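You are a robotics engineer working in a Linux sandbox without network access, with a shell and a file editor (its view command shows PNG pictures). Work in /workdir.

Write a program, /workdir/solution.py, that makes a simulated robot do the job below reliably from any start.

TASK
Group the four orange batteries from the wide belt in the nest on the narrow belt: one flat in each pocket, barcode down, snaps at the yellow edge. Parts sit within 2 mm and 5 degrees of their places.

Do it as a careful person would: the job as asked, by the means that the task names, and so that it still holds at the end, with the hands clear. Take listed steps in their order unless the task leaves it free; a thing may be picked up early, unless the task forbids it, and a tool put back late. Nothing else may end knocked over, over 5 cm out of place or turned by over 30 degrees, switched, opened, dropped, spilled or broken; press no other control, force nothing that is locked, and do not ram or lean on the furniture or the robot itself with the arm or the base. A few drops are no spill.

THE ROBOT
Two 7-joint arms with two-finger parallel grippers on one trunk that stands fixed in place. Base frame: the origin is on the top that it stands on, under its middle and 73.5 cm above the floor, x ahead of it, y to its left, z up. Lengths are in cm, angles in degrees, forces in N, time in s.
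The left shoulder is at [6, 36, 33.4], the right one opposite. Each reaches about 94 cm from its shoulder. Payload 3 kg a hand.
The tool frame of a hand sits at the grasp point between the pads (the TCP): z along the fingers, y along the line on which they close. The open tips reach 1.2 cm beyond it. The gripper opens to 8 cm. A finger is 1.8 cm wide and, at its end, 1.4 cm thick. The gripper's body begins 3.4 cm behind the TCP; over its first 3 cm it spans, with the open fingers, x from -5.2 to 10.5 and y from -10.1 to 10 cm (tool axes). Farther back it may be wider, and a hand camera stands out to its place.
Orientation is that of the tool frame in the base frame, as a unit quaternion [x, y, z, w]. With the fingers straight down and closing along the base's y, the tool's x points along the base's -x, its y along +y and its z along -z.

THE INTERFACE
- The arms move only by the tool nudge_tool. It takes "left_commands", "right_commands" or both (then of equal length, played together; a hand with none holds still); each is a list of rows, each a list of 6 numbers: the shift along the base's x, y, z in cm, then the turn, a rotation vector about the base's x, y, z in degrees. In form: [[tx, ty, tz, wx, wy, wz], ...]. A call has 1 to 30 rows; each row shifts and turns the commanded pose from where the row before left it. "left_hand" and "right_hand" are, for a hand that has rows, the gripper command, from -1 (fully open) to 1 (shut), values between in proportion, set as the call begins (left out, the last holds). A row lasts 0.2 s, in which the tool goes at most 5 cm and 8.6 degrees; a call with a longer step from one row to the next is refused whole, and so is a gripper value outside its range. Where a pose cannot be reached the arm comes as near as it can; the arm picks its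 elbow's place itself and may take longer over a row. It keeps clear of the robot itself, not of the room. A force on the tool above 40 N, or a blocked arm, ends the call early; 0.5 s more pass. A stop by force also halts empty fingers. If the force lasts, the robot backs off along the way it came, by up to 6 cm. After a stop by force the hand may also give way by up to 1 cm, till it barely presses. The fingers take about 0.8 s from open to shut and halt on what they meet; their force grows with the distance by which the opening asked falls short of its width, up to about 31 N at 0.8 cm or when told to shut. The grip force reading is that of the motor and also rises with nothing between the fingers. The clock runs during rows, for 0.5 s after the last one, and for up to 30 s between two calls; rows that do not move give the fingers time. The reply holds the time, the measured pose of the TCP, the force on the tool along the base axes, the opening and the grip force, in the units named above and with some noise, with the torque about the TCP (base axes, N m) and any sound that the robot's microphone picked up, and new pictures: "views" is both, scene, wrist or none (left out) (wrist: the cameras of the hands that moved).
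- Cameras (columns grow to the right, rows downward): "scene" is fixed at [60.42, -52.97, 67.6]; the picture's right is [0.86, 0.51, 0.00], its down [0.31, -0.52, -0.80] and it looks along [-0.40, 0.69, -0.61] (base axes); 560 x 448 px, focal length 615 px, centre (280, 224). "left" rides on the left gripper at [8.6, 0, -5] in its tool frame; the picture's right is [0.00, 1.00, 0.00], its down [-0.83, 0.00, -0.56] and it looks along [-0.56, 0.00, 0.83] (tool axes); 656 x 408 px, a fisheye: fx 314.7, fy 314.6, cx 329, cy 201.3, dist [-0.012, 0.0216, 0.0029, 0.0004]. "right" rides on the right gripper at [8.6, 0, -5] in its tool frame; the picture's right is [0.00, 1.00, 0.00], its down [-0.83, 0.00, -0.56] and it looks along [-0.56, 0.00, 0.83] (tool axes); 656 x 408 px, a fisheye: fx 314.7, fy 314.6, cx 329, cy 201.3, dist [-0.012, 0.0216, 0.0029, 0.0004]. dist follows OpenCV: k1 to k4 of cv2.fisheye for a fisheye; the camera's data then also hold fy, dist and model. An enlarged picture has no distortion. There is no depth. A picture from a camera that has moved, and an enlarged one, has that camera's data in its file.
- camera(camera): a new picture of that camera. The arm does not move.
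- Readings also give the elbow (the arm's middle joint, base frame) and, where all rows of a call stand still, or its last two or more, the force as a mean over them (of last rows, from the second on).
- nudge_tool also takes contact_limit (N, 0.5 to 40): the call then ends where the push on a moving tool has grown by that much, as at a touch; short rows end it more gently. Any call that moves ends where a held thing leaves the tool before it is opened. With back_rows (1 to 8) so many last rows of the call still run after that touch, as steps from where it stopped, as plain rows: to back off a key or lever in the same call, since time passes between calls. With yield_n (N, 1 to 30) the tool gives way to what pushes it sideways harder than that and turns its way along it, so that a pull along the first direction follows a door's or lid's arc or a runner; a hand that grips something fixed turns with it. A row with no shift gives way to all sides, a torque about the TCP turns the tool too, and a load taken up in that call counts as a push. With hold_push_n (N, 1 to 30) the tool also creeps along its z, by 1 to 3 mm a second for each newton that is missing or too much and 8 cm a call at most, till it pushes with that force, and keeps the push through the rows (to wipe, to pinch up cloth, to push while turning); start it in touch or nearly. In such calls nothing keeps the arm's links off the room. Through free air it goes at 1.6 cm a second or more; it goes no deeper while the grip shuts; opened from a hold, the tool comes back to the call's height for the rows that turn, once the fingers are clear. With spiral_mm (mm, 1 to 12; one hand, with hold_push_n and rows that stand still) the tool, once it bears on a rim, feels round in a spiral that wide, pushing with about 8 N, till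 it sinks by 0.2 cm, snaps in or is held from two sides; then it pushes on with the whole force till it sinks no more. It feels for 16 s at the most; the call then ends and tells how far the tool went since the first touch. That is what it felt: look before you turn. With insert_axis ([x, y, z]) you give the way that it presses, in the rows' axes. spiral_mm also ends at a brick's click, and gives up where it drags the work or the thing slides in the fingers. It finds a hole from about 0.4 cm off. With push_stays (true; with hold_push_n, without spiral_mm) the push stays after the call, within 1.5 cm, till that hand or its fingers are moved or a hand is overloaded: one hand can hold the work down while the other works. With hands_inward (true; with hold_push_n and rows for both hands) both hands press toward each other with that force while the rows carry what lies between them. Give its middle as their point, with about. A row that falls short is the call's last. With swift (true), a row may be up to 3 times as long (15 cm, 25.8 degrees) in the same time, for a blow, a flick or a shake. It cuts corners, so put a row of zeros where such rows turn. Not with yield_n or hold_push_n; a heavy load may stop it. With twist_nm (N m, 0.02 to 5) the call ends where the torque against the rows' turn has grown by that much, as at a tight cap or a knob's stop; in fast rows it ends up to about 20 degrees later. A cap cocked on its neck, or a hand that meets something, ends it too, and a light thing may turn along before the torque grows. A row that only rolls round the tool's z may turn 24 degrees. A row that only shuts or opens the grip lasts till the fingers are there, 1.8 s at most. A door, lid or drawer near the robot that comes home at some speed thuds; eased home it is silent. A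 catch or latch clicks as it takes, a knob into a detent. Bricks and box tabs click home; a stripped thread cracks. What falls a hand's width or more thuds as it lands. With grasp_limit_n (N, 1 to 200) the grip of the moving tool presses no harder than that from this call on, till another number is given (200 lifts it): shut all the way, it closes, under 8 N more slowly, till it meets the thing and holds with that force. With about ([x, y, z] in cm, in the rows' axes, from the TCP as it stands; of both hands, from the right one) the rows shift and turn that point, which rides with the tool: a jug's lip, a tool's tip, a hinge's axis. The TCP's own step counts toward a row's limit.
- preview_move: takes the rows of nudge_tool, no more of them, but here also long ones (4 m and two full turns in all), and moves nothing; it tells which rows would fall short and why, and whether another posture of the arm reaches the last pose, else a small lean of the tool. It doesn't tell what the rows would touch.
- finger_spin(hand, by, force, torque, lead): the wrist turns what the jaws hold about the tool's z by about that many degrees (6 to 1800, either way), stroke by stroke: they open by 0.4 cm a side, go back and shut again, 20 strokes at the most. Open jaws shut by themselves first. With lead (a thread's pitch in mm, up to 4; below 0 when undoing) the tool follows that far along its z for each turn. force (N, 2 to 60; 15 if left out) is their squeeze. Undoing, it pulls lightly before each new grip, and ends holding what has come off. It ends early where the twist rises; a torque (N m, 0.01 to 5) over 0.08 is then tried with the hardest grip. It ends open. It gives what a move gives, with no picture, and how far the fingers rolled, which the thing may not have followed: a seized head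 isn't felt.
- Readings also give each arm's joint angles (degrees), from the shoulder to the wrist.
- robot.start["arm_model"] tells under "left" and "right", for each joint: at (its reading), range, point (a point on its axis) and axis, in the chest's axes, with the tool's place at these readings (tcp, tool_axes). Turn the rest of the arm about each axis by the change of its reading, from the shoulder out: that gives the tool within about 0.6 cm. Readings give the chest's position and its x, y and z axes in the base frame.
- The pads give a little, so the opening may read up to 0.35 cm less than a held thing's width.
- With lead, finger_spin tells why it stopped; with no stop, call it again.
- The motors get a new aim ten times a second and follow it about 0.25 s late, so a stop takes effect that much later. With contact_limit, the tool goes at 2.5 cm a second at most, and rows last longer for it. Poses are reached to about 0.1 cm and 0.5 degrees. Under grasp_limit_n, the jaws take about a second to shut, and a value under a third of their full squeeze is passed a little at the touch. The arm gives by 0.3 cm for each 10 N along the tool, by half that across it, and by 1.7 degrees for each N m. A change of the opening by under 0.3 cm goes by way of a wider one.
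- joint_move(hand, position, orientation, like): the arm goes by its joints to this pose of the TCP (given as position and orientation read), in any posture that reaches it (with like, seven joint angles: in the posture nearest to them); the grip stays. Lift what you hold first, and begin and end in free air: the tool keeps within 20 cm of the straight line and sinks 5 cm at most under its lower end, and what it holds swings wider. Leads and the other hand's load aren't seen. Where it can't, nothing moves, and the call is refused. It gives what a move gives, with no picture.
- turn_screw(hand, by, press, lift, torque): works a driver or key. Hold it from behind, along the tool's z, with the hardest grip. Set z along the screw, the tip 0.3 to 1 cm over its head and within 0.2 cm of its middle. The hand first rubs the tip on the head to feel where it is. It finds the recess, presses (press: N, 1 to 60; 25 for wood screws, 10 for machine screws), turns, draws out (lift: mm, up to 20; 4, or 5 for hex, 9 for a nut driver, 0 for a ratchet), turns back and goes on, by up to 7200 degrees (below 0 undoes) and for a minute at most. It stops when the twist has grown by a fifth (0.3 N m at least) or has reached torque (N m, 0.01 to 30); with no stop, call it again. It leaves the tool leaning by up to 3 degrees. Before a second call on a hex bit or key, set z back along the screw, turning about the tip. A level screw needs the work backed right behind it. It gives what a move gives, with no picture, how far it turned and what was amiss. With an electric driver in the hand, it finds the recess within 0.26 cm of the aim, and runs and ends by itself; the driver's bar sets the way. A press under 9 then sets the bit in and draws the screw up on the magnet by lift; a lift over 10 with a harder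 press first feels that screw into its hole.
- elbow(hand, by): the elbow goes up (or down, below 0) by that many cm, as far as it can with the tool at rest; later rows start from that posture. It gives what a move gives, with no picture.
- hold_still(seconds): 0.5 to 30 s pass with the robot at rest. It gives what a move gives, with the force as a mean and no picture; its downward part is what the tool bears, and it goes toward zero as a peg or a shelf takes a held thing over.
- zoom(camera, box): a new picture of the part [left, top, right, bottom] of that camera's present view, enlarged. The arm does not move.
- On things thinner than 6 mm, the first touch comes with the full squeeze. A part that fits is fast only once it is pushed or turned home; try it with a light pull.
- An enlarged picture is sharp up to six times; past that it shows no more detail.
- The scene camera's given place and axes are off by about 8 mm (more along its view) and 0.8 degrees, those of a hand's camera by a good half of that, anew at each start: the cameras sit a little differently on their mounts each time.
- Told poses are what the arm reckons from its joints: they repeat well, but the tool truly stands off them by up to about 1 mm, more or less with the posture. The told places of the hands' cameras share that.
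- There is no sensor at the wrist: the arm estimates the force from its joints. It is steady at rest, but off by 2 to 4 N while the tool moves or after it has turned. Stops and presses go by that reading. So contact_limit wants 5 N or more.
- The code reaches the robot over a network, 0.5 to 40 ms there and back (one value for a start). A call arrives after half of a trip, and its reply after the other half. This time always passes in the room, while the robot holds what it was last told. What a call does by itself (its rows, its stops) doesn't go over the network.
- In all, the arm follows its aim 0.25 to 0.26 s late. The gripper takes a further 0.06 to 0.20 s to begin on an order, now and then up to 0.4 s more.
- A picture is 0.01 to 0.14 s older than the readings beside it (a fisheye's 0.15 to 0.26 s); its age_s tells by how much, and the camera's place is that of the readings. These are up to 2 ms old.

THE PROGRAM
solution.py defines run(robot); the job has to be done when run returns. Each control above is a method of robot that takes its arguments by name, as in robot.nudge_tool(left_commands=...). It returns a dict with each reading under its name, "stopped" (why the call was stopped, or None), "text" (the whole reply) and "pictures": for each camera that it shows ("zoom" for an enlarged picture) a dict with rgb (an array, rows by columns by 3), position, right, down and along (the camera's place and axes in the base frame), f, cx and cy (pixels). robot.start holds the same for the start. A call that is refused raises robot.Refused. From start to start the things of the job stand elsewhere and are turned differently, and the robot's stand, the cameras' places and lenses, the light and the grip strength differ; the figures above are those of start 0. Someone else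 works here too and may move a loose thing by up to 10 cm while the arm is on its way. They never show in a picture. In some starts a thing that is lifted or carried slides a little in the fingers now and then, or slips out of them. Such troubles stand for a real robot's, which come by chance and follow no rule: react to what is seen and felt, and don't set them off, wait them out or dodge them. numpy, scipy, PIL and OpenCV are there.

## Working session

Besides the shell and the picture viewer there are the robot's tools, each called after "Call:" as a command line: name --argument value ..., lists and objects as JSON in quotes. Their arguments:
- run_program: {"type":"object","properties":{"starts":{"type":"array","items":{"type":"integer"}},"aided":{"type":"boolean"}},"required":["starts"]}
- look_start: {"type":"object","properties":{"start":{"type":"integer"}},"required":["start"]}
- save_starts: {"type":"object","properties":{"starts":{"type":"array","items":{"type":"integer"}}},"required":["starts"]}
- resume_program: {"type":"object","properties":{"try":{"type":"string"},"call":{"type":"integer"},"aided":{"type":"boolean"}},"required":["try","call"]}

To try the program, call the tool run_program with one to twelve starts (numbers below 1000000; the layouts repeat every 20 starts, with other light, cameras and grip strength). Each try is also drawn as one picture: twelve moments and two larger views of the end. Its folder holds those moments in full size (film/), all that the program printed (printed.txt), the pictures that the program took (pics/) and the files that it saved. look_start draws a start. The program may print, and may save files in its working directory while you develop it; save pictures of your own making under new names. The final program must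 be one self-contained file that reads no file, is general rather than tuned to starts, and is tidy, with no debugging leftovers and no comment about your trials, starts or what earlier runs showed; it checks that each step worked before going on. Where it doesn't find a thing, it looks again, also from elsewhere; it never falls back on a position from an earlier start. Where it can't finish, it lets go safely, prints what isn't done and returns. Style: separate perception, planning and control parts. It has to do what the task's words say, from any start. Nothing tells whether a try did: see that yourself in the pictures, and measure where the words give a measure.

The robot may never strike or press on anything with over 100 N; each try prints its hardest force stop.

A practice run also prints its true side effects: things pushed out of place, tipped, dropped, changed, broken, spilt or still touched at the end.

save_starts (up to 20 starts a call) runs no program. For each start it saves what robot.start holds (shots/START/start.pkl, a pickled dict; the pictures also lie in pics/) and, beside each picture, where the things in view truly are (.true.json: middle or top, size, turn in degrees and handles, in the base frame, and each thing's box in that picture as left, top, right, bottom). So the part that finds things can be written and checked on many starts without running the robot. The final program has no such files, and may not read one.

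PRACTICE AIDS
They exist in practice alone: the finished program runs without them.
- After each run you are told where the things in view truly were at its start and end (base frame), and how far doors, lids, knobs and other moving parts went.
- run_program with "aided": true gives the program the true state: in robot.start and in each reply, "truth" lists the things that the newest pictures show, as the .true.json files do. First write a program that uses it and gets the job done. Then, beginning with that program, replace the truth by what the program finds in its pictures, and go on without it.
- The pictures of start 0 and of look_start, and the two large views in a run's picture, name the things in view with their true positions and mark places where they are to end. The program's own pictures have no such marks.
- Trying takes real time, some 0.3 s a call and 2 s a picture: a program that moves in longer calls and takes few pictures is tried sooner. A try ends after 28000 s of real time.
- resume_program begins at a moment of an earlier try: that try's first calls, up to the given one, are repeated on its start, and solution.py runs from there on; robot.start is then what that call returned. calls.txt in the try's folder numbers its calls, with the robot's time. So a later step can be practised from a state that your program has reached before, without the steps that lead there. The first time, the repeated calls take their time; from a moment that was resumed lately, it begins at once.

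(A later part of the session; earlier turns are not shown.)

```bash
cd /workdir/dev; cat p0_head.py p1_perc.py
```

```text
"""Group the four orange batteries in the nest: flat, barcode down, snaps at the yellow edge.

Lengths are in cm and angles in degrees; the belts' top is the plane z = 0 of the base frame.
A battery's frame has x toward the snaps and z out of the label, the face opposite the barcode.
The nest's frame has x toward the yellow edge and y along the row of pockets.
"""
import itertools
from collections import Counter
from dataclasses import dataclass

import cv2
import numpy as np
from scipy import ndimage, sparse
from scipy.optimize import least_squares
from scipy.sparse.csgraph import dijkstra
from scipy.spatial.transform import Rotation

# ======================================================================================
# The parts and basic geometry
# ======================================================================================

HALF = np.array([2.25, 1.3, 0.85])          # half the size of a battery's body
BEVEL = 0.16                                # radius of its edges
SNAP_LENGTH = 0.3
STRIPE_EDGE = -1.045                        # the label's black stripe lies beyond this y
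END_BORDER, STRIPE_BORDER = 1.22, 0.4       # radians of an edge that are orange, toward these
# What is not orange on each face (axis, side): two ranges in the other axes and its density.
PRINT = {
    (2, 1): [(-2.3, 2.3, -1.4, STRIPE_EDGE, 1.0), (-1.9, 1.0, -0.69, -0.11, 0.4),
             (-1.9, 0.6, 0.33, 0.69, 0.3), (-1.9, -0.5, 0.83, 1.15, 0.25),
             (1.28, 1.97, -0.23, 0.57, 0.75)],
    (2, -1): [(-1.38, -0.28, -1.07, 1.07, 1.0), (-1.9, -1.68, -1.0, 1.0, 0.4),
              (0.3, 1.2, -1.0, 1.0, 0.2), (1.67, 1.98, -1.05, 1.05, 0.4)],
    (1, 1): [(-1.67, 1.67, -0.18, 0.18, 0.45)],
    (1, -1): [(-1.67, 1.67, -0.18, 0.18, 0.45), (-2.3, 2.3, 0.77, 0.9, 1.0)],
    (0, 1): [(-1.25, 1.25, -0.9, 0.9, 1.0)],
}

POCKETS = 4
PITCH = 4.2
NEST_HALF = np.array([3.0, 8.6])
FLOOR, WALL_TOP, YELLOW_TOP = 1.1, 1.8, 1.35
POCKET_HALF_WIDTH = 1.365
POCKET_BACK, POCKET_FRONT = -2.465, 2.155
WALL, YELLOW_WALL = 0.49, 0.73              # thicknesses
LEAD_IN = (0.175, 0.29)                     # width and height of the black walls' chamfer

FINGER_TIP, FINGER_HALF_WIDTH, FINGER_THICKNESS = 1.2, 0.9, 1.4

UP = np.array([0.0, 0.0, 1.0])
CORNERS = np.array(list(itertools.product((-1, 1), repeat=3))) * HALF


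def unit(v):
    return v / np.maximum(np.linalg.norm(v, axis=-1, keepdims=True), 1e-9)


def turn(vector):
    """Rotation matrix of a rotation vector."""
    return Rotation.from_rotvec(vector, degrees=True).as_matrix()


def turn_between(first, second):
    """Rotation vector, about the outer axes, that takes one orientation to another."""
    return Rotation.from_matrix(second @ first.T).as_rotvec(degrees=True)


def heading(v):
    return np.degrees(np.arctan2(v[1], v[0]))


def wrap(angle):
    return (angle + 180) % 360 - 180


class Pose:
    """A frame: its origin p and its axes, the columns of R."""

    def __init__(self, p=(0, 0, 0), R=np.eye(3)):
        self.p, self.R = np.array(p, float), np.array(R, float)

    def __matmul__(self, other):
        return Pose(self.p + self.R @ other.p, self.R @ other.R)

    def inverse(self):
        return Pose(-self.R.T @ self.p, self.R.T)

    def outer(self, points):
        return np.asarray(points) @ self.R.T + self.p

    def inner(self, points):
        return (np.asarray(points) - self.p) @ self.R

    def moved(self, shift, rotation=(0, 0, 0)):
        return Pose(self.p + shift, turn(rotation) @ self.R)

    def near(self, other, distance, angle):
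        return (np.linalg.norm(self.p - other.p) <= distance
                and np.linalg.norm(turn_between(self.R, other.R)) <= angle)


HAND_CAMERA = Pose([8.6, 0, -5.08], turn([0, -34.2, 0]) @ turn([0, 0, 90]))    # in the tool's frame


class Grid:
    """Square cells on a level rectangle."""

    def __init__(self, low, high, step):
        self.step = step
        ranges = (np.arange(a, b + step / 2, step) for a, b in zip(low[:2], high[:2]))
        self.xy = np.stack(np.meshgrid(*ranges, indexing="ij"), axis=-1)
        self.shape = self.xy.shape[:2]

    def points(self, z):
        return np.dstack([self.xy, np.full(self.shape, z)])

    def cells(self, points):
        index = np.round((np.asarray(points)[..., :2] - self.xy[0, 0]) / self.step).astype(int)
        return tuple(np.clip(index[..., k], 0, self.shape[k] - 1) for k in (0, 1))


AREA = Grid((2, -65), (85, 80), 0.25)       # all that the arms can reach on the belts


def trace(pose, eye, rays, half=HALF):
    """Rays against a box: which ones hit, the axis of the face and the spot in the box's frame."""
    origin, directions = pose.inner(eye), rays @ pose.R + 1e-12
    enter = (-np.sign(directions) * half - origin) / directions
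    leave = (np.sign(directions) * half - origin) / directions
    depth = enter.max(-1)
    return depth < leave.min(-1), enter.argmax(-1), origin + directions * depth[..., None]


def levelled(R):
    """The orientation in which a battery comes to rest from this one."""
    axis = np.abs(R[2] / HALF).argmax()
    upper = R[:, axis] * np.sign(R[2, axis])
    return turn(unit(np.cross(upper, UP)) * np.degrees(np.arccos(min(upper[2], 1)))) @ R


def resting_height(R):
    """How far a battery's middle is above its lowest corner."""
    return np.abs(R[2]) @ HALF


def on_belt(battery):
    return abs(battery.p[2] - resting_height(levelled(battery.R))) < 0.05


def seat(nest, pocket):
    """The pose of a battery that sits as it should in a pocket."""
    y = (pocket - (POCKETS - 1) / 2) * PITCH
    return nest @ Pose([(POCKET_BACK + POCKET_FRONT) / 2, y, FLOOR + HALF[2]])

# ======================================================================================
# Perception
# ======================================================================================

class View:
    """A white-balanced picture of a hand's camera; mount corrects the camera's told place."""

    def __init__(self, picture, mount=Pose()):
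        axes = np.column_stack([picture["right"], picture["down"], picture["along"]])
        self.told = Pose(picture["position"], Rotation.from_matrix(axes).as_matrix())
        self.tool = self.told @ HAND_CAMERA.inverse()
        self.camera = self.told @ mount
        self.focal = np.array([picture["f"], picture.get("fy", picture["f"])])
        self.centre = np.array([picture["cx"], picture["cy"]])
        self.distortion = picture["dist"] if picture.get("model") == "fisheye" else None
        rgb = cv2.GaussianBlur(np.asarray(picture["rgb"], np.float32), (0, 0), 0.8)
        self.size = np.array(rgb.shape[1::-1])
        some = rgb[::4, ::4].reshape(-1, 3)
        grey = some[(some.min(1) > 0.72 * some.max(1)) & (some.min(1) > 40) & (some.max(1) < 245)]
        if len(grey) > 50:
            rgb = rgb / np.median(grey / grey[:, 1:2], axis=0)
        red, green, blue = cv2.split(rgb)
        self.light, self.dark = red, -blue
        orange = np.clip(np.minimum.reduce([
            red - blue,
            2.2 * (red - 1.35 * green + 0.35 * blue),               # not yellow
            3.5 * (green - blue) + 0.7 * (red - 70)]), 0, None)     # not maroon
        self.orange, self.purity = orange, orange / (red + 30)
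        self.yellow = np.clip(green - blue - 0.8 * np.abs(red - green), 0, None) / (green + 20)

    def project(self, points, camera=None):
        q = (camera or self.camera).inner(points)
        if self.distortion is None:
            return q[..., :2] / np.maximum(q[..., 2:], 1e-3) * self.focal + self.centre
        theta = np.arctan2(np.linalg.norm(q[..., :2], axis=-1, keepdims=True), q[..., 2:])
        bent = theta * np.polyval([*self.distortion[::-1], 1], theta ** 2)
        return unit(q[..., :2]) * bent * self.focal + self.centre

    def inside(self, pixels):
        return np.all((pixels >= 1) & (pixels <= self.size - 2), axis=-1)

    def shows(self, points):
        """Which points lie in the picture, and not where the hand may hide them."""
        q = unit(self.camera.inner(points))
        tip = self.camera.inner(self.tool.outer([FINGER_HALF_WIDTH + 0.4, 0, FINGER_TIP]))
        return (self.inside(self.project(points)) & (q[..., 2] > 0.5)
                & (q[..., 1] * tip[2] < q[..., 2] * tip[1]))

    def scale(self, point):
        """Pixels per cm at a point."""
        return self.focal[0] / np.linalg.norm(point - self.camera.p)

    def at_height(self, point, z):
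        """The point of that height which is seen in the same direction."""
        ray = point - self.camera.p
        return self.camera.p + ray * (z - self.camera.p[2]) / ray[2]


def sample(channel, pixels):
    return ndimage.map_coordinates(channel, [pixels[..., 1], pixels[..., 0]], order=1)


def morph(mask, operation, diameter):
    """Morphology on a mask over the work area."""
    disc = cv2.getStructuringElement(cv2.MORPH_ELLIPSE, (round(diameter / AREA.step) | 1,) * 2)
    return cv2.morphologyEx(mask.astype(np.uint8), operation, disc) > 0


# ---- fitting outlines ----------------------------------------------------------------

@dataclass
class Sighting:
    """A thing's pose, with points of its outline and the edges found for them in a view."""
    view: View
    pose: Pose
    points: np.ndarray
    pixels: np.ndarray
    normals: np.ndarray
    sought: int

    def misses(self, pose, camera=None):
        """How far, in cm at the thing, each point would lie beside its edge."""
        offsets = self.view.project(pose.outer(self.points), camera) - self.pixels
        return (offsets * self.normals).sum(1) / self.view.scale(self.pose.p)

    @property
    def quality(self):
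        """The share of the outline that was found in its place."""
        margin = max(0.04, 1.2 / self.view.scale(self.pose.p))
        return (np.abs(self.misses(self.pose)) < margin).sum() / max(self.sought, 30)


def find_edges(view, channel, pose, outline, reach):
    """Seek, within reach across an outline, where the channel rises most going inward."""
    points, along, inward = outline
    pixels = view.project(pose.outer(points))
    tangents = view.project(pose.outer(points + 0.05 * along)) - pixels
    normals = unit(tangents[:, ::-1] * [-1, 1])
    inner = view.project(pose.outer(points + 0.01 * inward)) - pixels
    normals *= np.sign((inner * normals).sum(1, keepdims=True))
    span = int(min(reach * view.scale(pose.p), 100)) + 3
    steps = np.arange(-span, span + 1)
    lines = pixels[:, None] + normals[:, None] * steps[:, None]
    profiles = np.mean([sample(channel, lines + k * tangents[:, None])
                        for k in np.linspace(-12, 12, 7) * reach], axis=0)
    blur = max(1, span / 15)
    slopes = blur * ndimage.gaussian_filter1d(profiles, blur, axis=1, order=1, mode="nearest")
    rows, best = np.arange(len(points)), slopes[:, 1:-1].argmax(1) + 1
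    before, peak, after = (slopes[rows, best + k] for k in (-1, 0, 1))
    offsets = steps[best] + 0.5 * (before - after) / np.minimum(before - 2 * peak + after, -1e-6)
    good = view.inside(lines).all(1) & (peak > 2.5) & (peak >= before) & (peak >= after)
    found = pixels + normals * offsets[:, None]
    return Sighting(view, pose, points[good], found[good], normals[good], len(points))


def tamed(misses, reach):
    """Residuals for least squares in which wrongly matched edges count little."""
    return np.sign(misses) * np.sqrt(np.log1p((3 * misses / reach) ** 2))


def best_fit(residuals, x):
    return x + least_squares(lambda step: residuals(x + step), 0 * x, max_nfev=15, ftol=1e-4).x


def fit_outline(view, stages, outline, guess, leeway, axes=np.eye(3)):
    """Refine a pose in stages, each a channel and a reach.

    leeway tells how readily the pose may shift along the axes and turn about them.
    """
    def varied(x):
        return guess.moved(axes @ (x * units)[:3], axes @ (x * units)[3:])

    def residuals(x):
        return np.concatenate([tamed(sighting.misses(varied(x)), reach), x * units / leeway])

    change, units = np.zeros(6), np.minimum(leeway, [0.3, 0.3, 0.3, 8, 8, 8])
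    for channel, reach in stages:
        sighting = find_edges(view, channel, varied(change), outline(varied(change)), reach)
        change = best_fit(residuals, change)
    sighting.pose = varied(change)
    return sighting


# ---- the nest ------------------------------------------------------------------------

def nest_walls():
    """Each wall as (axis it runs along, its middle, its two faces, is it the yellow one)."""
    for pocket in range(POCKETS):
        x, y, _ = seat(Pose(), pocket).p
        yield 0, x, y - POCKET_HALF_WIDTH - WALL, y - POCKET_HALF_WIDTH, False
        yield 0, x, y + POCKET_HALF_WIDTH, y + POCKET_HALF_WIDTH + WALL, False
        yield 1, y, POCKET_BACK - WALL, POCKET_BACK, False
        yield 1, y, POCKET_FRONT, POCKET_FRONT + YELLOW_WALL, True


def nest_template(yaw, step):
    """The nest from above, as darkness and yellowness, scaled to score 1 on itself."""
    reach = round(9.3 / step)
    edge = np.full(2, (reach + 1 / 3) * step)
    spots = (Grid(-edge, edge, step / 3).points(0) @ turn(yaw * UP))[..., :2]
    look = np.zeros(spots.shape, np.float32)
    for axis, middle, low, high, yellow in nest_walls():
        along, across = spots[..., axis], spots[..., 1 - axis]
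        wall = (np.abs(along - middle) < (2.3, 1.85)[axis]) & (across > low) & (across < high)
        look[wall, int(yellow)] = 1 + yellow
    plate = np.all(np.abs(spots) < NEST_HALF + 0.3, axis=-1)
    look[plate] -= look[plate].mean(0)
    look = cv2.resize(look, (2 * reach + 1,) * 2, interpolation=cv2.INTER_AREA)
    return look / (look ** 2).sum()


def match_nest(view, grid, yaws, lifts=(0,)):
    """The nest's rough pose among these yaws and heights, or None."""
    images = []
    for lift in lifts:
        pixels = view.project(grid.points((FLOOR + WALL_TOP) / 2 + lift))
        light, seen = sample(view.light, pixels), view.inside(pixels)
        if not seen.any():
            return None
        dark = seen * np.clip(1 - light / np.percentile(light[seen] + 1, 70), 0, 1)
        images.append(np.dstack([dark, np.minimum(5 * sample(view.yellow, pixels), 2)]))
    best_score, best = 0.35, None
    for yaw in yaws:
        template = nest_template(yaw, grid.step)
        for lift, image in zip(lifts, images):
            scores = cv2.matchTemplate(image.astype(np.float32), template, cv2.TM_CCORR)
            if scores.max() > best_score:
                cell = np.add(np.unravel_index(scores.argmax(), scores.shape), len(template) // 2)
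                best_score, best = scores.max(), Pose([*grid.xy[tuple(cell)], lift], turn(yaw * UP))
    return best


def nest_outline(view, nest, batteries):
    """Points on the walls' contours that neither a battery nor the hand hides."""
    eye, rows = nest.inner(view.camera.p), []
    for axis, middle, low, high, yellow in nest_walls():
        top, (wide, deep) = (YELLOW_TOP, (0.04, 0.07)) if yellow else (WALL_TOP, LEAD_IN)
        section = np.array([[low, FLOOR], [low, top - deep], [low + wide, top],
                            [high - wide, top], [high, top - deep], [high, FLOOR]])
        slant = (section[:, 0] - eye[1 - axis]) / (eye[2] - section[:, 1])
        along, across = np.eye(3)[axis], np.eye(3)[1 - axis]
        stations = np.linspace(-0.8, 0.8, 7) if axis else np.linspace(-1.6, 1.6, 9)
        for (side, z), sign in ((section[slant.argmin()], 1), (section[slant.argmax()], -1)):
            rows += [((middle + s) * along + side * across + z * UP, along, sign * across)
                     for s in stations]
    rows = np.array(rows)
    rows = rows[view.shows(nest.outer(rows[:, 0]))]
    for battery in batteries:
        rays = nest.outer(rows[:, 0]) - view.camera.p
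        rows = rows[~trace(battery, view.camera.p, rays, HALF + 0.15)[0]]
    return rows.transpose(1, 0, 2)


def fit_nest(view, guess, batteries, leeway=(1, 1, 0.02, 0.05, 0.05, 0.3)):
    stages = [(view.dark, reach) for reach in (0.3, 0.2, 0.12, 0.07)]
    return fit_outline(view, stages, lambda nest: nest_outline(view, nest, batteries), guess, leeway)


def locate_nest(view, guess, batteries):
    """Sight the nest within some cm of a guess, in a view whose camera may be off; or None."""
    yaws = heading(guess.R[:, 0]) + np.arange(-6, 7, 1.5)
    rough = match_nest(view, Grid(guess.p - 15, guess.p + 15, 0.15), yaws, np.arange(-2, 2.1, 0.5))
    sighting = rough and fit_nest(view, rough, batteries, (2, 2, 2, 1, 1, 5))
    return sighting if sighting and sighting.quality > 0.55 and sighting.sought > 70 else None


def fit_mount(sightings):
    """The camera's true place on its mount, and the nest's pose, from sightings of the nest."""
    def varied(x):
        return Pose(x[:3], turn(x[3:6])), Pose([x[6], x[7], 0], turn(x[8] * UP))

    def residuals(x):
        mount, nest = varied(x)
        terms = [tamed(each.misses(nest, each.view.told @ mount), reach) for each in sightings]
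        return np.concatenate(terms + [x[:6] * [6, 6, 2, 6, 6, 6]])

    first = sightings[0].pose
    state = np.r_[np.zeros(6), first.p[:2], heading(first.R[:, 0])]
    for reach in (1.0, 0.3, 0.12):
        state = best_fit(residuals, state)
    return varied(state)


# ---- batteries -----------------------------------------------------------------------

ANYHOW = (3, 3, 3, 30, 30, 30)
LYING = (3, 3, 0.002, 0.02, 0.02, 30)
PROPPED = (1, 1, 0.2, 2, 2, 10)
HIDDEN_BY_WALLS = WALL_TOP + 0.3
GRIPPED = (1, 0.3, 1, 1, 10, 2)             # along the tool's axes
FACES_UP = [turn(v) for v in ([0, 0, 0], [180, 0, 0], [90, 0, 0], [-90, 0, 0], [0, -90, 0])]
TILTS = [turn(np.multiply(axis, angle)) for axis in ([1, 0, 0], [0, 1, 0])
         for angle in (-36, -18, 18, 36)]


def paint(pose, eye, rays):
    """How orange a battery would look along each ray, and which rays hit it."""
    hit, face, spot = trace(pose, eye, rays)
    look = hit.astype(np.float32)
    sides = np.sign(pose.inner(eye))
    for (axis, side), marks in PRINT.items():
        if side == sides[axis]:
            u, v = (spot[..., k] for k in range(3) if k != axis)
            on_face = hit & (face == axis)
            for u0, u1, v0, v1, density in marks:
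                look[on_face & (u > u0) & (u < u1) & (v > v0) & (v < v1)] = 1 - density
    return look, hit


class Patch:
    """An undistorted cut-out round a point: 1 where it is orange, whatever the light, else 0."""

    def __init__(self, view, point, radius, step, others=()):
        self.eye = view.camera.p
        ahead = point - self.eye
        right = unit(np.cross(view.camera.R[:, 1], ahead))
        down = unit(np.cross(ahead, right))
        count = 2 * round(radius / step) + 1
        fine = (np.arange(3 * count) - (3 * count - 1) / 2) * step / 3
        rays = ahead + fine[None, :, None] * right + fine[:, None, None] * down
        purity = sample(view.purity, view.project(self.eye + rays))
        level = ndimage.maximum_filter(ndimage.uniform_filter(purity, 3), round(2.1 / step) | 1)
        look = np.clip(2 * purity / np.maximum(level, 0.22) - 0.6, 0, 1)
        self.look = cv2.resize(look, (count, count), interpolation=cv2.INTER_AREA)
        self.rays = rays[1::3, 1::3]
        for other in others:
            self.look[trace(other, self.eye, self.rays, HALF + 0.05)[0]] *= 0.45

    def match(self, pose):
        """Slide a battery, placed in the middle, over the patch: its best score and that ray."""
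        border = len(self.look) // 4
        look, _ = paint(pose, self.eye, self.rays[border:-border, border:-border])
        scores = 2 * cv2.matchTemplate(self.look, look, cv2.TM_CCORR) - (look ** 2).sum()
        cell = np.add(np.unravel_index(scores.argmax(), scores.shape), len(look) // 2)
        return scores.max(), self.rays[tuple(cell)]

    def likeness(self, pose):
        """Correlation of a battery's print with the picture, 0 if its place is not orange."""
        look, hit = paint(pose, self.eye, self.rays)
        hit = ndimage.binary_erosion(hit)
        if hit.sum() < 50 or self.look[hit].mean() < 0.7 * look[hit].mean():
            return 0.0
        a, b = (cv2.GaussianBlur(np.where(hit, x - x[hit].mean(), 0), (0, 0), 1.3)[hit]
                for x in (look, self.look))
        return float(a @ b / np.sqrt((a @ a + 0.1) * (b @ b + 0.1)))


def battery_outline(eye):
    """Points on the border of a battery's orange, as seen from a place in its own frame."""
    rows, axes = [], np.eye(3)
    for (a, b), sa, sb in itertools.product(itertools.permutations(range(3), 2), (-1, 1), (-1, 1)):
        # Go from face a over the rounded edge toward face b, till the orange ends or turns away.
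        first, second, along = sa * axes[a], sb * axes[b], axes[3 - a - b]
        core = (first + second) * (HALF - BEVEL)
        u, v = (eye - core) @ first, (eye - core) @ second
        if (a, sa) == (0, 1) or u <= BEVEL:
            continue
        angle = np.arctan2(v, u) + np.arccos(BEVEL / np.hypot(u, v))
        if (b, sb) == (0, 1):
            angle = min(angle, END_BORDER)
        elif (a, sa, b, sb) == (1, -1, 2, 1):
            angle = min(angle, STRIPE_BORDER)
        if (a, sa, b, sb) == (2, 1, 1, -1):
            point = np.array([0, STRIPE_EDGE, HALF[2]])
        elif angle < np.pi / 2:
            point = core + BEVEL * (np.cos(angle) * first + np.sin(angle) * second)
        else:
            continue
        length = along @ HALF - 0.25
        rows += [(point + s * along, along, -second)
                 for s in np.linspace(-length, length, round(12 * length))]
    return np.array(rows).reshape(-1, 3, 3).transpose(1, 0, 2)


def fit_battery(view, guess, leeway=ANYHOW, axes=np.eye(3), above=-np.inf):
    """Sight a battery near a guess; its outline under the given height counts as hidden."""
    def outline(pose):
        rows = battery_outline(pose.inner(view.camera.p))
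        return rows[:, guess.outer(rows[0])[:, 2] > above]

    even = 200 * view.purity
    stages = [(even, 0.5), (even, 0.3), (view.orange, 0.15), (view.orange, 0.08)]
    return fit_outline(view, stages, outline, guess, leeway, axes)


def credit(sighting):
    """How well outline and print together bear a battery's sighting out, from 0 to 1."""
    pose = sighting.pose
    return sighting.quality ** 2 * Patch(sighting.view, pose.p, 3.0, 0.1).likeness(pose)


def orange_spots(view, known=()):
    """Rough places of what is orange in a view, apart from the known batteries."""
    points = AREA.points(1.3)
    orange = sample(view.purity, view.project(points)) > 0.2
    for battery in known:
        rays = points[orange] - view.camera.p
        orange[orange] = ~trace(battery, view.camera.p, rays, HALF + 0.6)[0]
    orange = morph(morph(orange, cv2.MORPH_CLOSE, 1.7), cv2.MORPH_OPEN, 1)
    labels, count = ndimage.label(orange)
    blobs = [points[labels == label + 1] for label in range(count)]
    return [blob.mean(0) for blob in blobs if 3 < len(blob) * AREA.step ** 2 < 120]


def still_there(view, battery):
    """False if a view shows that a battery is not where it was."""
    core = battery.outer(0.45 * CORNERS + 0.4 * HALF * np.round(battery.R[2]))
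    if not view.shows(core).all():
        return True
    orange = ndimage.maximum_filter(view.purity, round(0.5 * view.scale(battery.p)) | 1) > 0.17
    return sample(orange.astype(float), view.project(core)).mean() > 0.4


def settled(sighting):
    """A battery's sighting, made to lie on the belt if the picture agrees with that."""
    view, R = sighting.view, levelled(sighting.pose.R)
    lying = Pose(view.at_height(sighting.pose.p, resting_height(R)), R)
    if lying.near(sighting.pose, 0.15 + 0.02 * np.linalg.norm(lying.p - view.camera.p), 10):
        return fit_battery(view, lying, LYING)
    return sighting


def battery_guesses(view, patch, point, attitude, ground):
    """The two best-matching poses, end for end, of a battery that is turned about the vertical."""
    z, matches = ground + resting_height(attitude) + 0.3, []
    for yaw in range(0, 360, 10):
        R = turn(yaw * UP) @ attitude
        score, ray = patch.match(Pose(view.at_height(point, z), R))
        matches.append((score, yaw, Pose(view.at_height(patch.eye + ray, z), R)))
    best = max(matches)
    return [best, max(match for match in matches if abs(wrap(match[1] - best[1])) > 100)]


def locate_battery(view, point, others=(), in_nest=False):
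    """The pose of a battery other than the known ones near a point, however it lies; or None."""
    patch = Patch(view, point, 6.0, 0.14, others)
    if (patch.look > 0.5).sum() * 0.14 ** 2 < 2:
        return None
    ground, above = (FLOOR, HIDDEN_BY_WALLS) if in_nest else (0, -np.inf)
    best_credit, best = 0.3, None
    for tilts in ([np.eye(3)], TILTS):
        guesses = [guess for face, tilt in itertools.product(FACES_UP, tilts)
                   for guess in battery_guesses(view, patch, point, tilt @ face, ground)]
        for _, _, guess in sorted(guesses, key=lambda guess: -guess[0])[:30]:
            sighting = settled(fit_battery(view, guess, above=above))
            pose = sighting.pose
            gap = pose.p[2] - resting_height(pose.R)
            if -1 < gap < 3.5 and not any(pose.near(other, 1.5, 180) for other in others):
                worth = credit(sighting) * (1 if on_belt(pose) else 0.8)
                if worth > best_credit:
                    best_credit, best = worth, pose
        if best_credit > 0.52:
            break
    return best


def is_unmistakable(view, battery):
    """Only a look at the label or the barcode tells for sure how a battery lies."""
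    return abs(unit(view.camera.p - battery.p) @ battery.R[:, 2]) > 0.3


def follow_battery(view, battery, in_nest):
    """A known battery's pose in a new view, or None if it is no longer about there."""
    if on_belt(battery):
        sighting = fit_battery(view, battery, LYING)
    else:
        sighting = fit_battery(view, battery, PROPPED, above=HIDDEN_BY_WALLS if in_nest else -np.inf)
    return sighting.pose if sighting.quality > 0.6 and sighting.pose.near(battery, 1, 12) else None


def held_battery(view, expected):
    """The pose of the battery between the fingers, even if it has slid; or None."""
    axes, best = view.tool.R, None
    for shift, sink, pitch in ((0, 0, 0), (0, 0.5, 0), (0.8, 0, 0), (-0.8, 0, 0), (0, 0.2, 15),
                               (0, 0.2, -15), (1.6, 0, 0), (-1.6, 0, 0)):
        guess = expected.moved(axes @ [shift, 0, sink], pitch * axes[:, 1])
        sighting = fit_battery(view, guess, GRIPPED, axes, HIDDEN_BY_WALLS)
        if best is None or sighting.quality > best.quality:
            best = sighting
        if best.quality > 0.8:
            break
    return best.pose if best.quality > 0.55 and best.pose.near(expected, 2.5, 40) else None


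def is_seated(view, nest, pocket):
    """Does a view from above show a battery flat in the pocket, label up and snaps forward?"""
    place = seat(nest, pocket)
    sightings = [fit_battery(view, place @ Pose(R=turn(flip)), PROPPED, above=HIDDEN_BY_WALLS)
                 for flip in np.vstack([np.zeros(3), 180 * np.eye(3)])]
    credits = [credit(sighting) for sighting in sightings]
    error = place.inverse() @ sightings[0].pose
    return (np.argmax(credits) == 0 and credits[0] > 0.25 and np.hypot(*error.p[:2]) < 0.16
            and error.near(Pose(), 0.45, 4.5))


# ---- the whole scene -----------------------------------------------------------------

def free_belt(view):
    """The cells that a view shows to be free of all but orange things."""
    free = np.zeros(AREA.shape, bool)
    for z in (0, 2 * HALF[2]):
        pixels = view.project(AREA.points(z))
        busy = ndimage.morphological_gradient(np.log(sample(view.light, pixels) + 10), 3) > 0.15
        busy &= ~morph(sample(view.purity, pixels) > 0.2, cv2.MORPH_DILATE, 1.7)
        busy = morph(morph(busy, cv2.MORPH_CLOSE, 2.2), cv2.MORPH_OPEN, 2.2)
        free |= ~morph(busy, cv2.MORPH_ERODE, 0.7)
    return free


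class World:
    """What is known of the nest, the orange batteries and the other things on the belts."""

    def __init__(self):
        self.nest, self.filled, self.loose = None, set(), []
        self.free = np.zeros(AREA.shape, bool)
        self.seen_from = np.full(AREA.shape, np.inf)

    def batteries(self, but=None):
        seated = [seat(self.nest, pocket) for pocket in self.filled]
        return seated + [battery for battery in self.loose if battery is not but]

    def over_nest(self, points, margin=0.0):
        return np.all(np.abs(self.nest.inner(points)[..., :2]) < NEST_HALF + margin, axis=-1)

    def update(self, view):
        """Take in a wide view: map the belt where it is seen best, forget what has gone."""
        points = AREA.points(0)
        distance = np.linalg.norm(points - view.camera.p, axis=-1) ** 2 / view.camera.p[2]
        shown = morph(view.shows(points) & view.shows(points + 2 * UP), cv2.MORPH_ERODE, 2)
        better = shown & (distance < 1.2 * self.seen_from)
        self.free[better], self.seen_from[better] = free_belt(view)[better], distance[better]
        self.loose = [battery for battery in self.loose if still_there(view, battery)]
        self.filled = {k for k in self.filled if still_there(view, seat(self.nest, k))}

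    def heights(self, but=None):
        """The height of whatever stands in each cell."""
        points = AREA.points(0)
        heights = np.where(self.free | self.over_nest(points, 1.3), 0, 2 * HALF[2])
        heights[self.over_nest(points)] = WALL_TOP
        body = np.array(list(itertools.product(np.linspace(-1, 1, 27), repeat=3))) * HALF
        if but is not None and on_belt(but):
            heights[AREA.cells(but.outer(1.15 * body))] = 0
        for battery in self.batteries(but):
            spots = battery.outer(body)
            np.maximum.at(heights, AREA.cells(spots), spots[:, 2])
        return heights
```

```bash
cd /workdir/dev; cat p2_plan.py
```

```text
# ======================================================================================
# Planning
# ======================================================================================

LEANS = (0, 15, -10, 25, -17, 33, -22, 42)  # about the closing line; above 0 the camera rises
CARRY_HEIGHT = 3.2                          # of a held battery's underside


def tool_axes(yaw, lean=0):
    return turn(yaw * UP) @ turn([0, 180 + lean, 0])


def tool_yaw(R):
    return heading(R[:, 1]) - 90


def viewpoint(target, yaw, lean, distance):
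    """The tool pose from which the hand's camera looks at a target."""
    axes = tool_axes(yaw, lean) @ HAND_CAMERA.R
    return Pose(target - distance * axes[:, 2], axes) @ HAND_CAMERA.inverse()


def above_grip(tool, height):
    """A tool pose lifted as straight up as the fingers' flat sides allow."""
    return tool.moved(height * unit(UP - tool.R[2, 1] * tool.R[:, 1]))


def hover_pose(tool):
    """Where the camera has a good look at what the tool is about to grip."""
    return above_grip(tool, 3).moved(-6.5 * tool.R[:, 2])


class Kinematics:
    """One arm's joints, from the model that the robot gives; angles here are in radians."""

    def __init__(self, start, side):
        model = start["arm_model"][side]
        chest = Pose(start["chest position"], np.transpose(start["chest axes"]))
        self.at = np.radians(model["at"])
        self.low, self.high = np.radians(np.add(model["range"], [5, -5])).T
        self.points, self.axes = chest.outer(model["point"]), model["axis"] @ chest.R.T
        axes = Rotation.from_matrix(np.transpose(model["tool_axes"])).as_matrix()
        self.tool = chest @ Pose(model["tcp"], axes)
        self.shoulder = self.points[0, :2]
        self.columns = np.array([self.shoulder, self.shoulder * [1, -1], [-3, 0]])

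    def forward(self, q):
        """The tool's pose and its Jacobian."""
        turns = Rotation.from_rotvec(self.axes * (q - self.at)[:, None]).as_matrix()
        link, points, axes = Pose(), [], []
        for R, point, axis in zip(turns, self.points, self.axes):
            points.append(link.outer(point))
            axes.append(link.R @ axis)
            link = link @ Pose(point - R @ point, R)
        tool = link @ self.tool
        return tool, np.hstack([np.cross(axes, tool.p - points), axes]).T

    def solve(self, goal, q):
        weights = np.array([1, 1, 1, 25, 25, 25])
        for _ in range(50):
            q = np.clip(q, self.low, self.high)
            tool, jacobian = self.forward(q)
            error = weights * np.r_[goal.p - tool.p, np.radians(turn_between(tool.R, goal.R))]
            if np.linalg.norm(error) < 0.05:
                return q
            ease = np.array([1, 1, 0.3, 1, 0.6, 1, 1.5])
            for _ in range(2):
                A = weights[:, None] * jacobian * ease
                step = ease * (A.T @ np.linalg.solve(A @ A.T + 0.5 * np.eye(6), error))
                ease = ease * np.where(step < 0, q > self.low, q < self.high)
            q = q + step / max(1, np.abs(step).max() / 0.3)
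        return None

    def posture(self, goal):
        """Joint angles, elbow up, that reach a pose; None if there are none."""
        bearing = heading(goal.p[:2] - self.shoulder) * np.sign(self.axes[0, 2])
        middle = (self.low[6] + self.high[6]) / 2
        for swivel in (0, 35, -35):
            q = np.radians([bearing - swivel, 20, swivel, 120, 0, 40, 0])
            tool, jacobian = self.forward(q)
            roll = np.radians(tool_yaw(goal.R) - tool_yaw(tool.R)) * np.sign(jacobian[5, 6])
            q[6] = (roll - middle + np.pi) % (2 * np.pi) - np.pi + middle
            q = self.solve(goal, q)
            if q is not None:
                return q
        return None

    def strain(self, goal):
        """A cost for coming near joint limits or the robot's own columns; inf out of reach."""
        q = self.posture(goal)
        if q is None:
            return np.inf
        room = np.degrees(np.minimum(q - self.low, self.high - q))
        bulges = goal.outer([[0, 10, -5], [0, -10, -5], [10.5, 0, -5], [0, 0, -10], [0, 0, -24]])
        gaps = np.linalg.norm(bulges[:, None, :2] - self.columns, axis=-1).min(1)
        crowding = max(0, np.max([14, 14, 14, 17, 17] - gaps))
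        stretch = max(0, 50 - np.degrees(q[3]))
        return 1.5 * np.clip(12 - room, 0, None).sum() + 30 * crowding + 0.5 * stretch


def hand_clearance(heights, tool, opening, margin):
    """How far the hand, taken to be wider by a margin, stays above what stands under it."""
    half = FINGER_HALF_WIDTH + margin
    fingers = [(x, side * (opening / 2 + y), z)
               for z, thick in ((FINGER_TIP, FINGER_THICKNESS), (0.2, 1.5), (-1, 2.5), (-2.2, 3.5))
               for x in np.linspace(-half, half, 7) for y in np.linspace(0.1, thick + margin, 5)
               for side in (-1, 1)]
    body = [(x, y, -3.4) for x in np.linspace(-5.2, 10.5, 12) for y in np.linspace(-10, 10, 15)
            if x < 5.2 or abs(y) < 4]
    points = tool.outer(fingers + body)
    return np.min(points[:, 2] - heights[AREA.cells(points)])


@dataclass
class Grip:
    """A way to take a battery: across its width (axis 1) or its length (axis 0)."""
    side: str
    axis: int
    hold: Pose                              # the tool in the battery's frame
    opening: float
    fits_pocket: bool                       # else the battery is set down and taken again
    name: tuple

    @property
    def width(self):
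        return grip_width(self.axis)


def grip_width(axis):
    return 2 * HALF[axis] + (SNAP_LENGTH if axis == 0 else 0)


def label_up_lean(hold):
    """The lean, within what the belt allows, that brings a held battery's label most upward."""
    label = hold.R[2]
    return np.clip(np.degrees(np.arctan2(label[0], -label[2])), min(LEANS), max(LEANS))


def finger_places(battery, heights, axis, closing, lean, shallow):
    """The cheapest (cost, tool pose, opening) with this closing line and lean."""
    down = unit(closing[2] * closing - UP)
    across = np.cross(closing, down)
    axes = np.column_stack([across, closing, down]) @ turn([0, lean, 0])
    top = np.min(HALF / np.maximum(np.abs(down @ battery.R), 1e-6))
    sin, cos = np.sin(np.radians(lean)), np.cos(np.radians(lean))
    tip = FINGER_TIP * cos + FINGER_HALF_WIDTH * abs(sin)
    middle = battery.outer([SNAP_LENGTH / 2 * (axis == 0), 0, 0]) - 0.7 * sin * across
    depths = [0] if shallow else [min(0.45, 1.8 - top), 0.8 - top]
    options = []
    for (rank, depth), gap, shift in itertools.product(enumerate(depths), (0.8, 0.35), (0, -1, 1)):
        tool = Pose(middle + (depth - tip) * down + shift * (0.5, 1.0)[axis] * across, axes)
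        opening = grip_width(axis) + 2 * gap
        roomy, tight = (hand_clearance(heights, tool, opening, margin) for margin in (0.4, 0.05))
        cost = 6 * rank + 4 * (gap < 0.8) + 7 * abs(shift)
        options.append((cost + 15 * (roomy < 0) + (250 - 50 * tight) * (tight < 0), tool, opening))
        if options[0][0] == 0:
            break
    return min(options, key=lambda option: option[0])


def grip_options(battery, heights, pocket_free):
    """Each way to grip a battery, whichever the arm: (cost, tool, axis, opening, fits, name)."""
    for axis, sign, lean in itertools.product((1, 0), (1, -1), LEANS):
        closing = sign * battery.R[:, axis]
        if abs(closing[2]) > 0.65:
            continue
        for fits in (True, False) if axis == 1 and pocket_free else (False,):
            cost, tool, opening = finger_places(battery, heights, axis, closing, lean, fits)
            hold = battery.inverse() @ tool
            release = label_up_lean(hold)
            ends_up = tool_axes(0, release) @ hold.R.T
            if fits and not -11 < release < 26:
                continue
            if not fits:
                cost += 100 * (2 - round(levelled(ends_up)[2, 2])) + 100 * (1 - ends_up[2, 2])
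            name = (*np.round(battery.p[:2] / 4), axis, sign, lean, fits)
            cost += 0.8 * abs(lean) + 0.3 * abs(release) + 60 * abs(closing[2])
            yield cost, tool, axis, opening, fits, name


def free_pockets(world, battery):
    """The empty pockets that no other loose battery lies on or against."""
    others = [other for other in world.loose if other is not battery]
    return [pocket for pocket in range(POCKETS) if pocket not in world.filled
            and not any(other.near(seat(world.nest, pocket), 5.8, 180) for other in others)]


def choose_grip(world, arms, side_costs, failures):
    """The next battery to take and how, or None if none is in reach."""
    options = []
    for battery in world.loose:
        pockets = free_pockets(world, battery)
        urgency = 150 if world.over_nest(battery.p, 3) else 0
        for cost, tool, axis, opening, fits, name in grip_options(
                battery, world.heights(battery), bool(pockets)):
            for side, arm in arms.items():
                grip = Grip(side, axis, battery.inverse() @ tool, opening, fits, (side, *name))
                remoteness = abs(np.linalg.norm(tool.p[:2] - arm.shoulder) - 50)
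                trouble = 70 * failures[grip.name] + 15 * failures[grip.name[:5]]
                total = cost + side_costs[side] + 0.2 * remoteness + trouble - urgency
                options.append((total, battery, grip, tool))
    best_cost, best = np.inf, None
    for cost, battery, grip, tool in sorted(options, key=lambda option: option[0]):
        if cost >= best_cost:
            break
        arm = arms[grip.side]
        cost += max(arm.strain(tool), arm.strain(hover_pose(tool)))
        if cost < best_cost and grip.fits_pocket:
            cost += choose_pocket(world, arm, grip.hold, battery)[0]
        if cost < best_cost:
            best_cost, best = cost, (battery, grip)
    return best


def choose_pocket(world, arm, hold, battery=None):
    """The strain of reaching the best free pocket, and that pocket."""
    options = [(np.inf, 0, None)]
    for pocket in free_pockets(world, battery):
        tool = seat(world.nest, pocket) @ hold
        options.append((arm.strain(tool), np.linalg.norm(tool.p[:2] - arm.shoulder), pocket))
    strain, _, pocket = min(options)
    return strain, pocket


def set_down_poses(world, arm, hold, tool):
    """Tool poses, best first, that lay a held battery on free belt, label as far up as can be."""
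    heights, lean, options = world.heights(), label_up_lean(hold), []
    room = ndimage.distance_transform_edt(heights == 0) * AREA.step
    behind = world.nest.inner(AREA.points(0))
    costs = 12 * np.clip(5.5 - room, 0, None) + 0.4 * np.linalg.norm(behind, axis=-1)
    costs += 0.2 * np.linalg.norm(AREA.xy - tool.p[:2], axis=-1)
    costs[(behind[..., 0] > -7.5) | (behind[..., 0] < -30)] = np.inf
    for _ in range(8):
        cell = np.unravel_index(costs.argmin(), AREA.shape)
        for swing in range(-135, 181, 45):
            R = tool_axes(tool_yaw(tool.R) + swing, lean) @ hold.R.T
            goal = Pose([*AREA.xy[cell], resting_height(R)], R) @ hold
            blocked = hand_clearance(heights, goal, 7, 0.5) < -0.3
            options.append((costs[cell] + 0.05 * abs(swing) + 300 * blocked + arm.strain(goal), goal))
        costs[np.linalg.norm(AREA.xy - AREA.xy[cell], axis=-1) < 6] = np.inf
    return [goal for cost, goal in sorted(options, key=lambda option: option[0]) if cost < np.inf]


def belt_route(heights, arm, start, goal):
    """A track that keeps a carried battery over free belt and clear of the robot's columns."""
    grid = Grid(AREA.xy[0, 0], AREA.xy[-1, -1], 1.0)
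    room = (ndimage.distance_transform_edt(heights == 0) * AREA.step)[AREA.cells(grid.xy)]
    own, other, trunk = (np.linalg.norm(grid.xy - column, axis=-1) for column in arm.columns)
    shortfalls = np.clip([5 - room, 36 - own, own - 72, 28 - other, 28 - trunk], 0, None)
    costs = 1 + 1.2 * shortfalls.sum(0).ravel()
    index = np.arange(costs.size).reshape(grid.shape)
    here = np.tile(index[:-1, 1:-1].ravel(), 4)
    there = here + np.repeat(np.array([1, -1, 0, 1]) + np.array([0, 1, 1, 1]) * grid.shape[1],
                             len(here) // 4)
    places = grid.xy.reshape(-1, 2)
    lengths = np.linalg.norm(places[here] - places[there], axis=1) * (costs[here] + costs[there])
    graph = sparse.csr_matrix((lengths, (here, there)), shape=(costs.size,) * 2)
    _, onward = dijkstra(graph, False, index[grid.cells(goal)], return_predecessors=True)
    track, node = [start[:2]], onward[index[grid.cells(start)]]
    while node >= 0:
        track.append(places[node])
        node = onward[node]
    track = ndimage.gaussian_filter1d(np.array(track), 1.5, axis=0, mode="nearest")
    return np.vstack([start[:2], track[1:-1], goal[:2]])


def sweep(track, first, last, swing, when=(0, 1), step=3.0):
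    """Poses a row apart along a track, turning by swing about the vertical over a part of it."""
    along = np.r_[0, np.cumsum(np.linalg.norm(np.diff(track, axis=0), axis=1) + 1e-9)]
    tilt = turn_between(first, turn(-swing * UP) @ last)
    shares = np.linspace(0, 1, 201)
    turned = np.interp(shares, when, (0, 1))
    effort = np.maximum(along[-1] / step * np.diff(shares),
                        (abs(swing) + np.linalg.norm(tilt)) / 7 * np.diff(turned))
    effort = np.r_[0, np.cumsum(effort)]
    poses = []
    for mark in np.linspace(0, effort[-1], int(effort[-1]) + 2)[1:]:
        share, part = np.interp(mark, effort, shares), np.interp(mark, effort, turned)
        place = [np.interp(share * along[-1], along, values) for values in np.transpose(track)]
        poses.append(Pose(place, turn(part * swing * UP) @ turn(part * tilt) @ first))
    return poses


def swings(arm, joints, tool, goal):
    """Turns about the vertical that lead to a goal, the one that suits the wrist's range first."""
    short, q = wrap(tool_yaw(goal.R) - tool_yaw(tool.R)), arm.posture(goal)
    if q is None:
        return [short]
    wanted = np.degrees(arm.forward((q + joints) / 2)[1][5] @ (q - joints))
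    both = sorted([short, short - np.copysign(360, short)], key=lambda swing: abs(swing - wanted))
    return [short] if abs(short) < 20 else both
```

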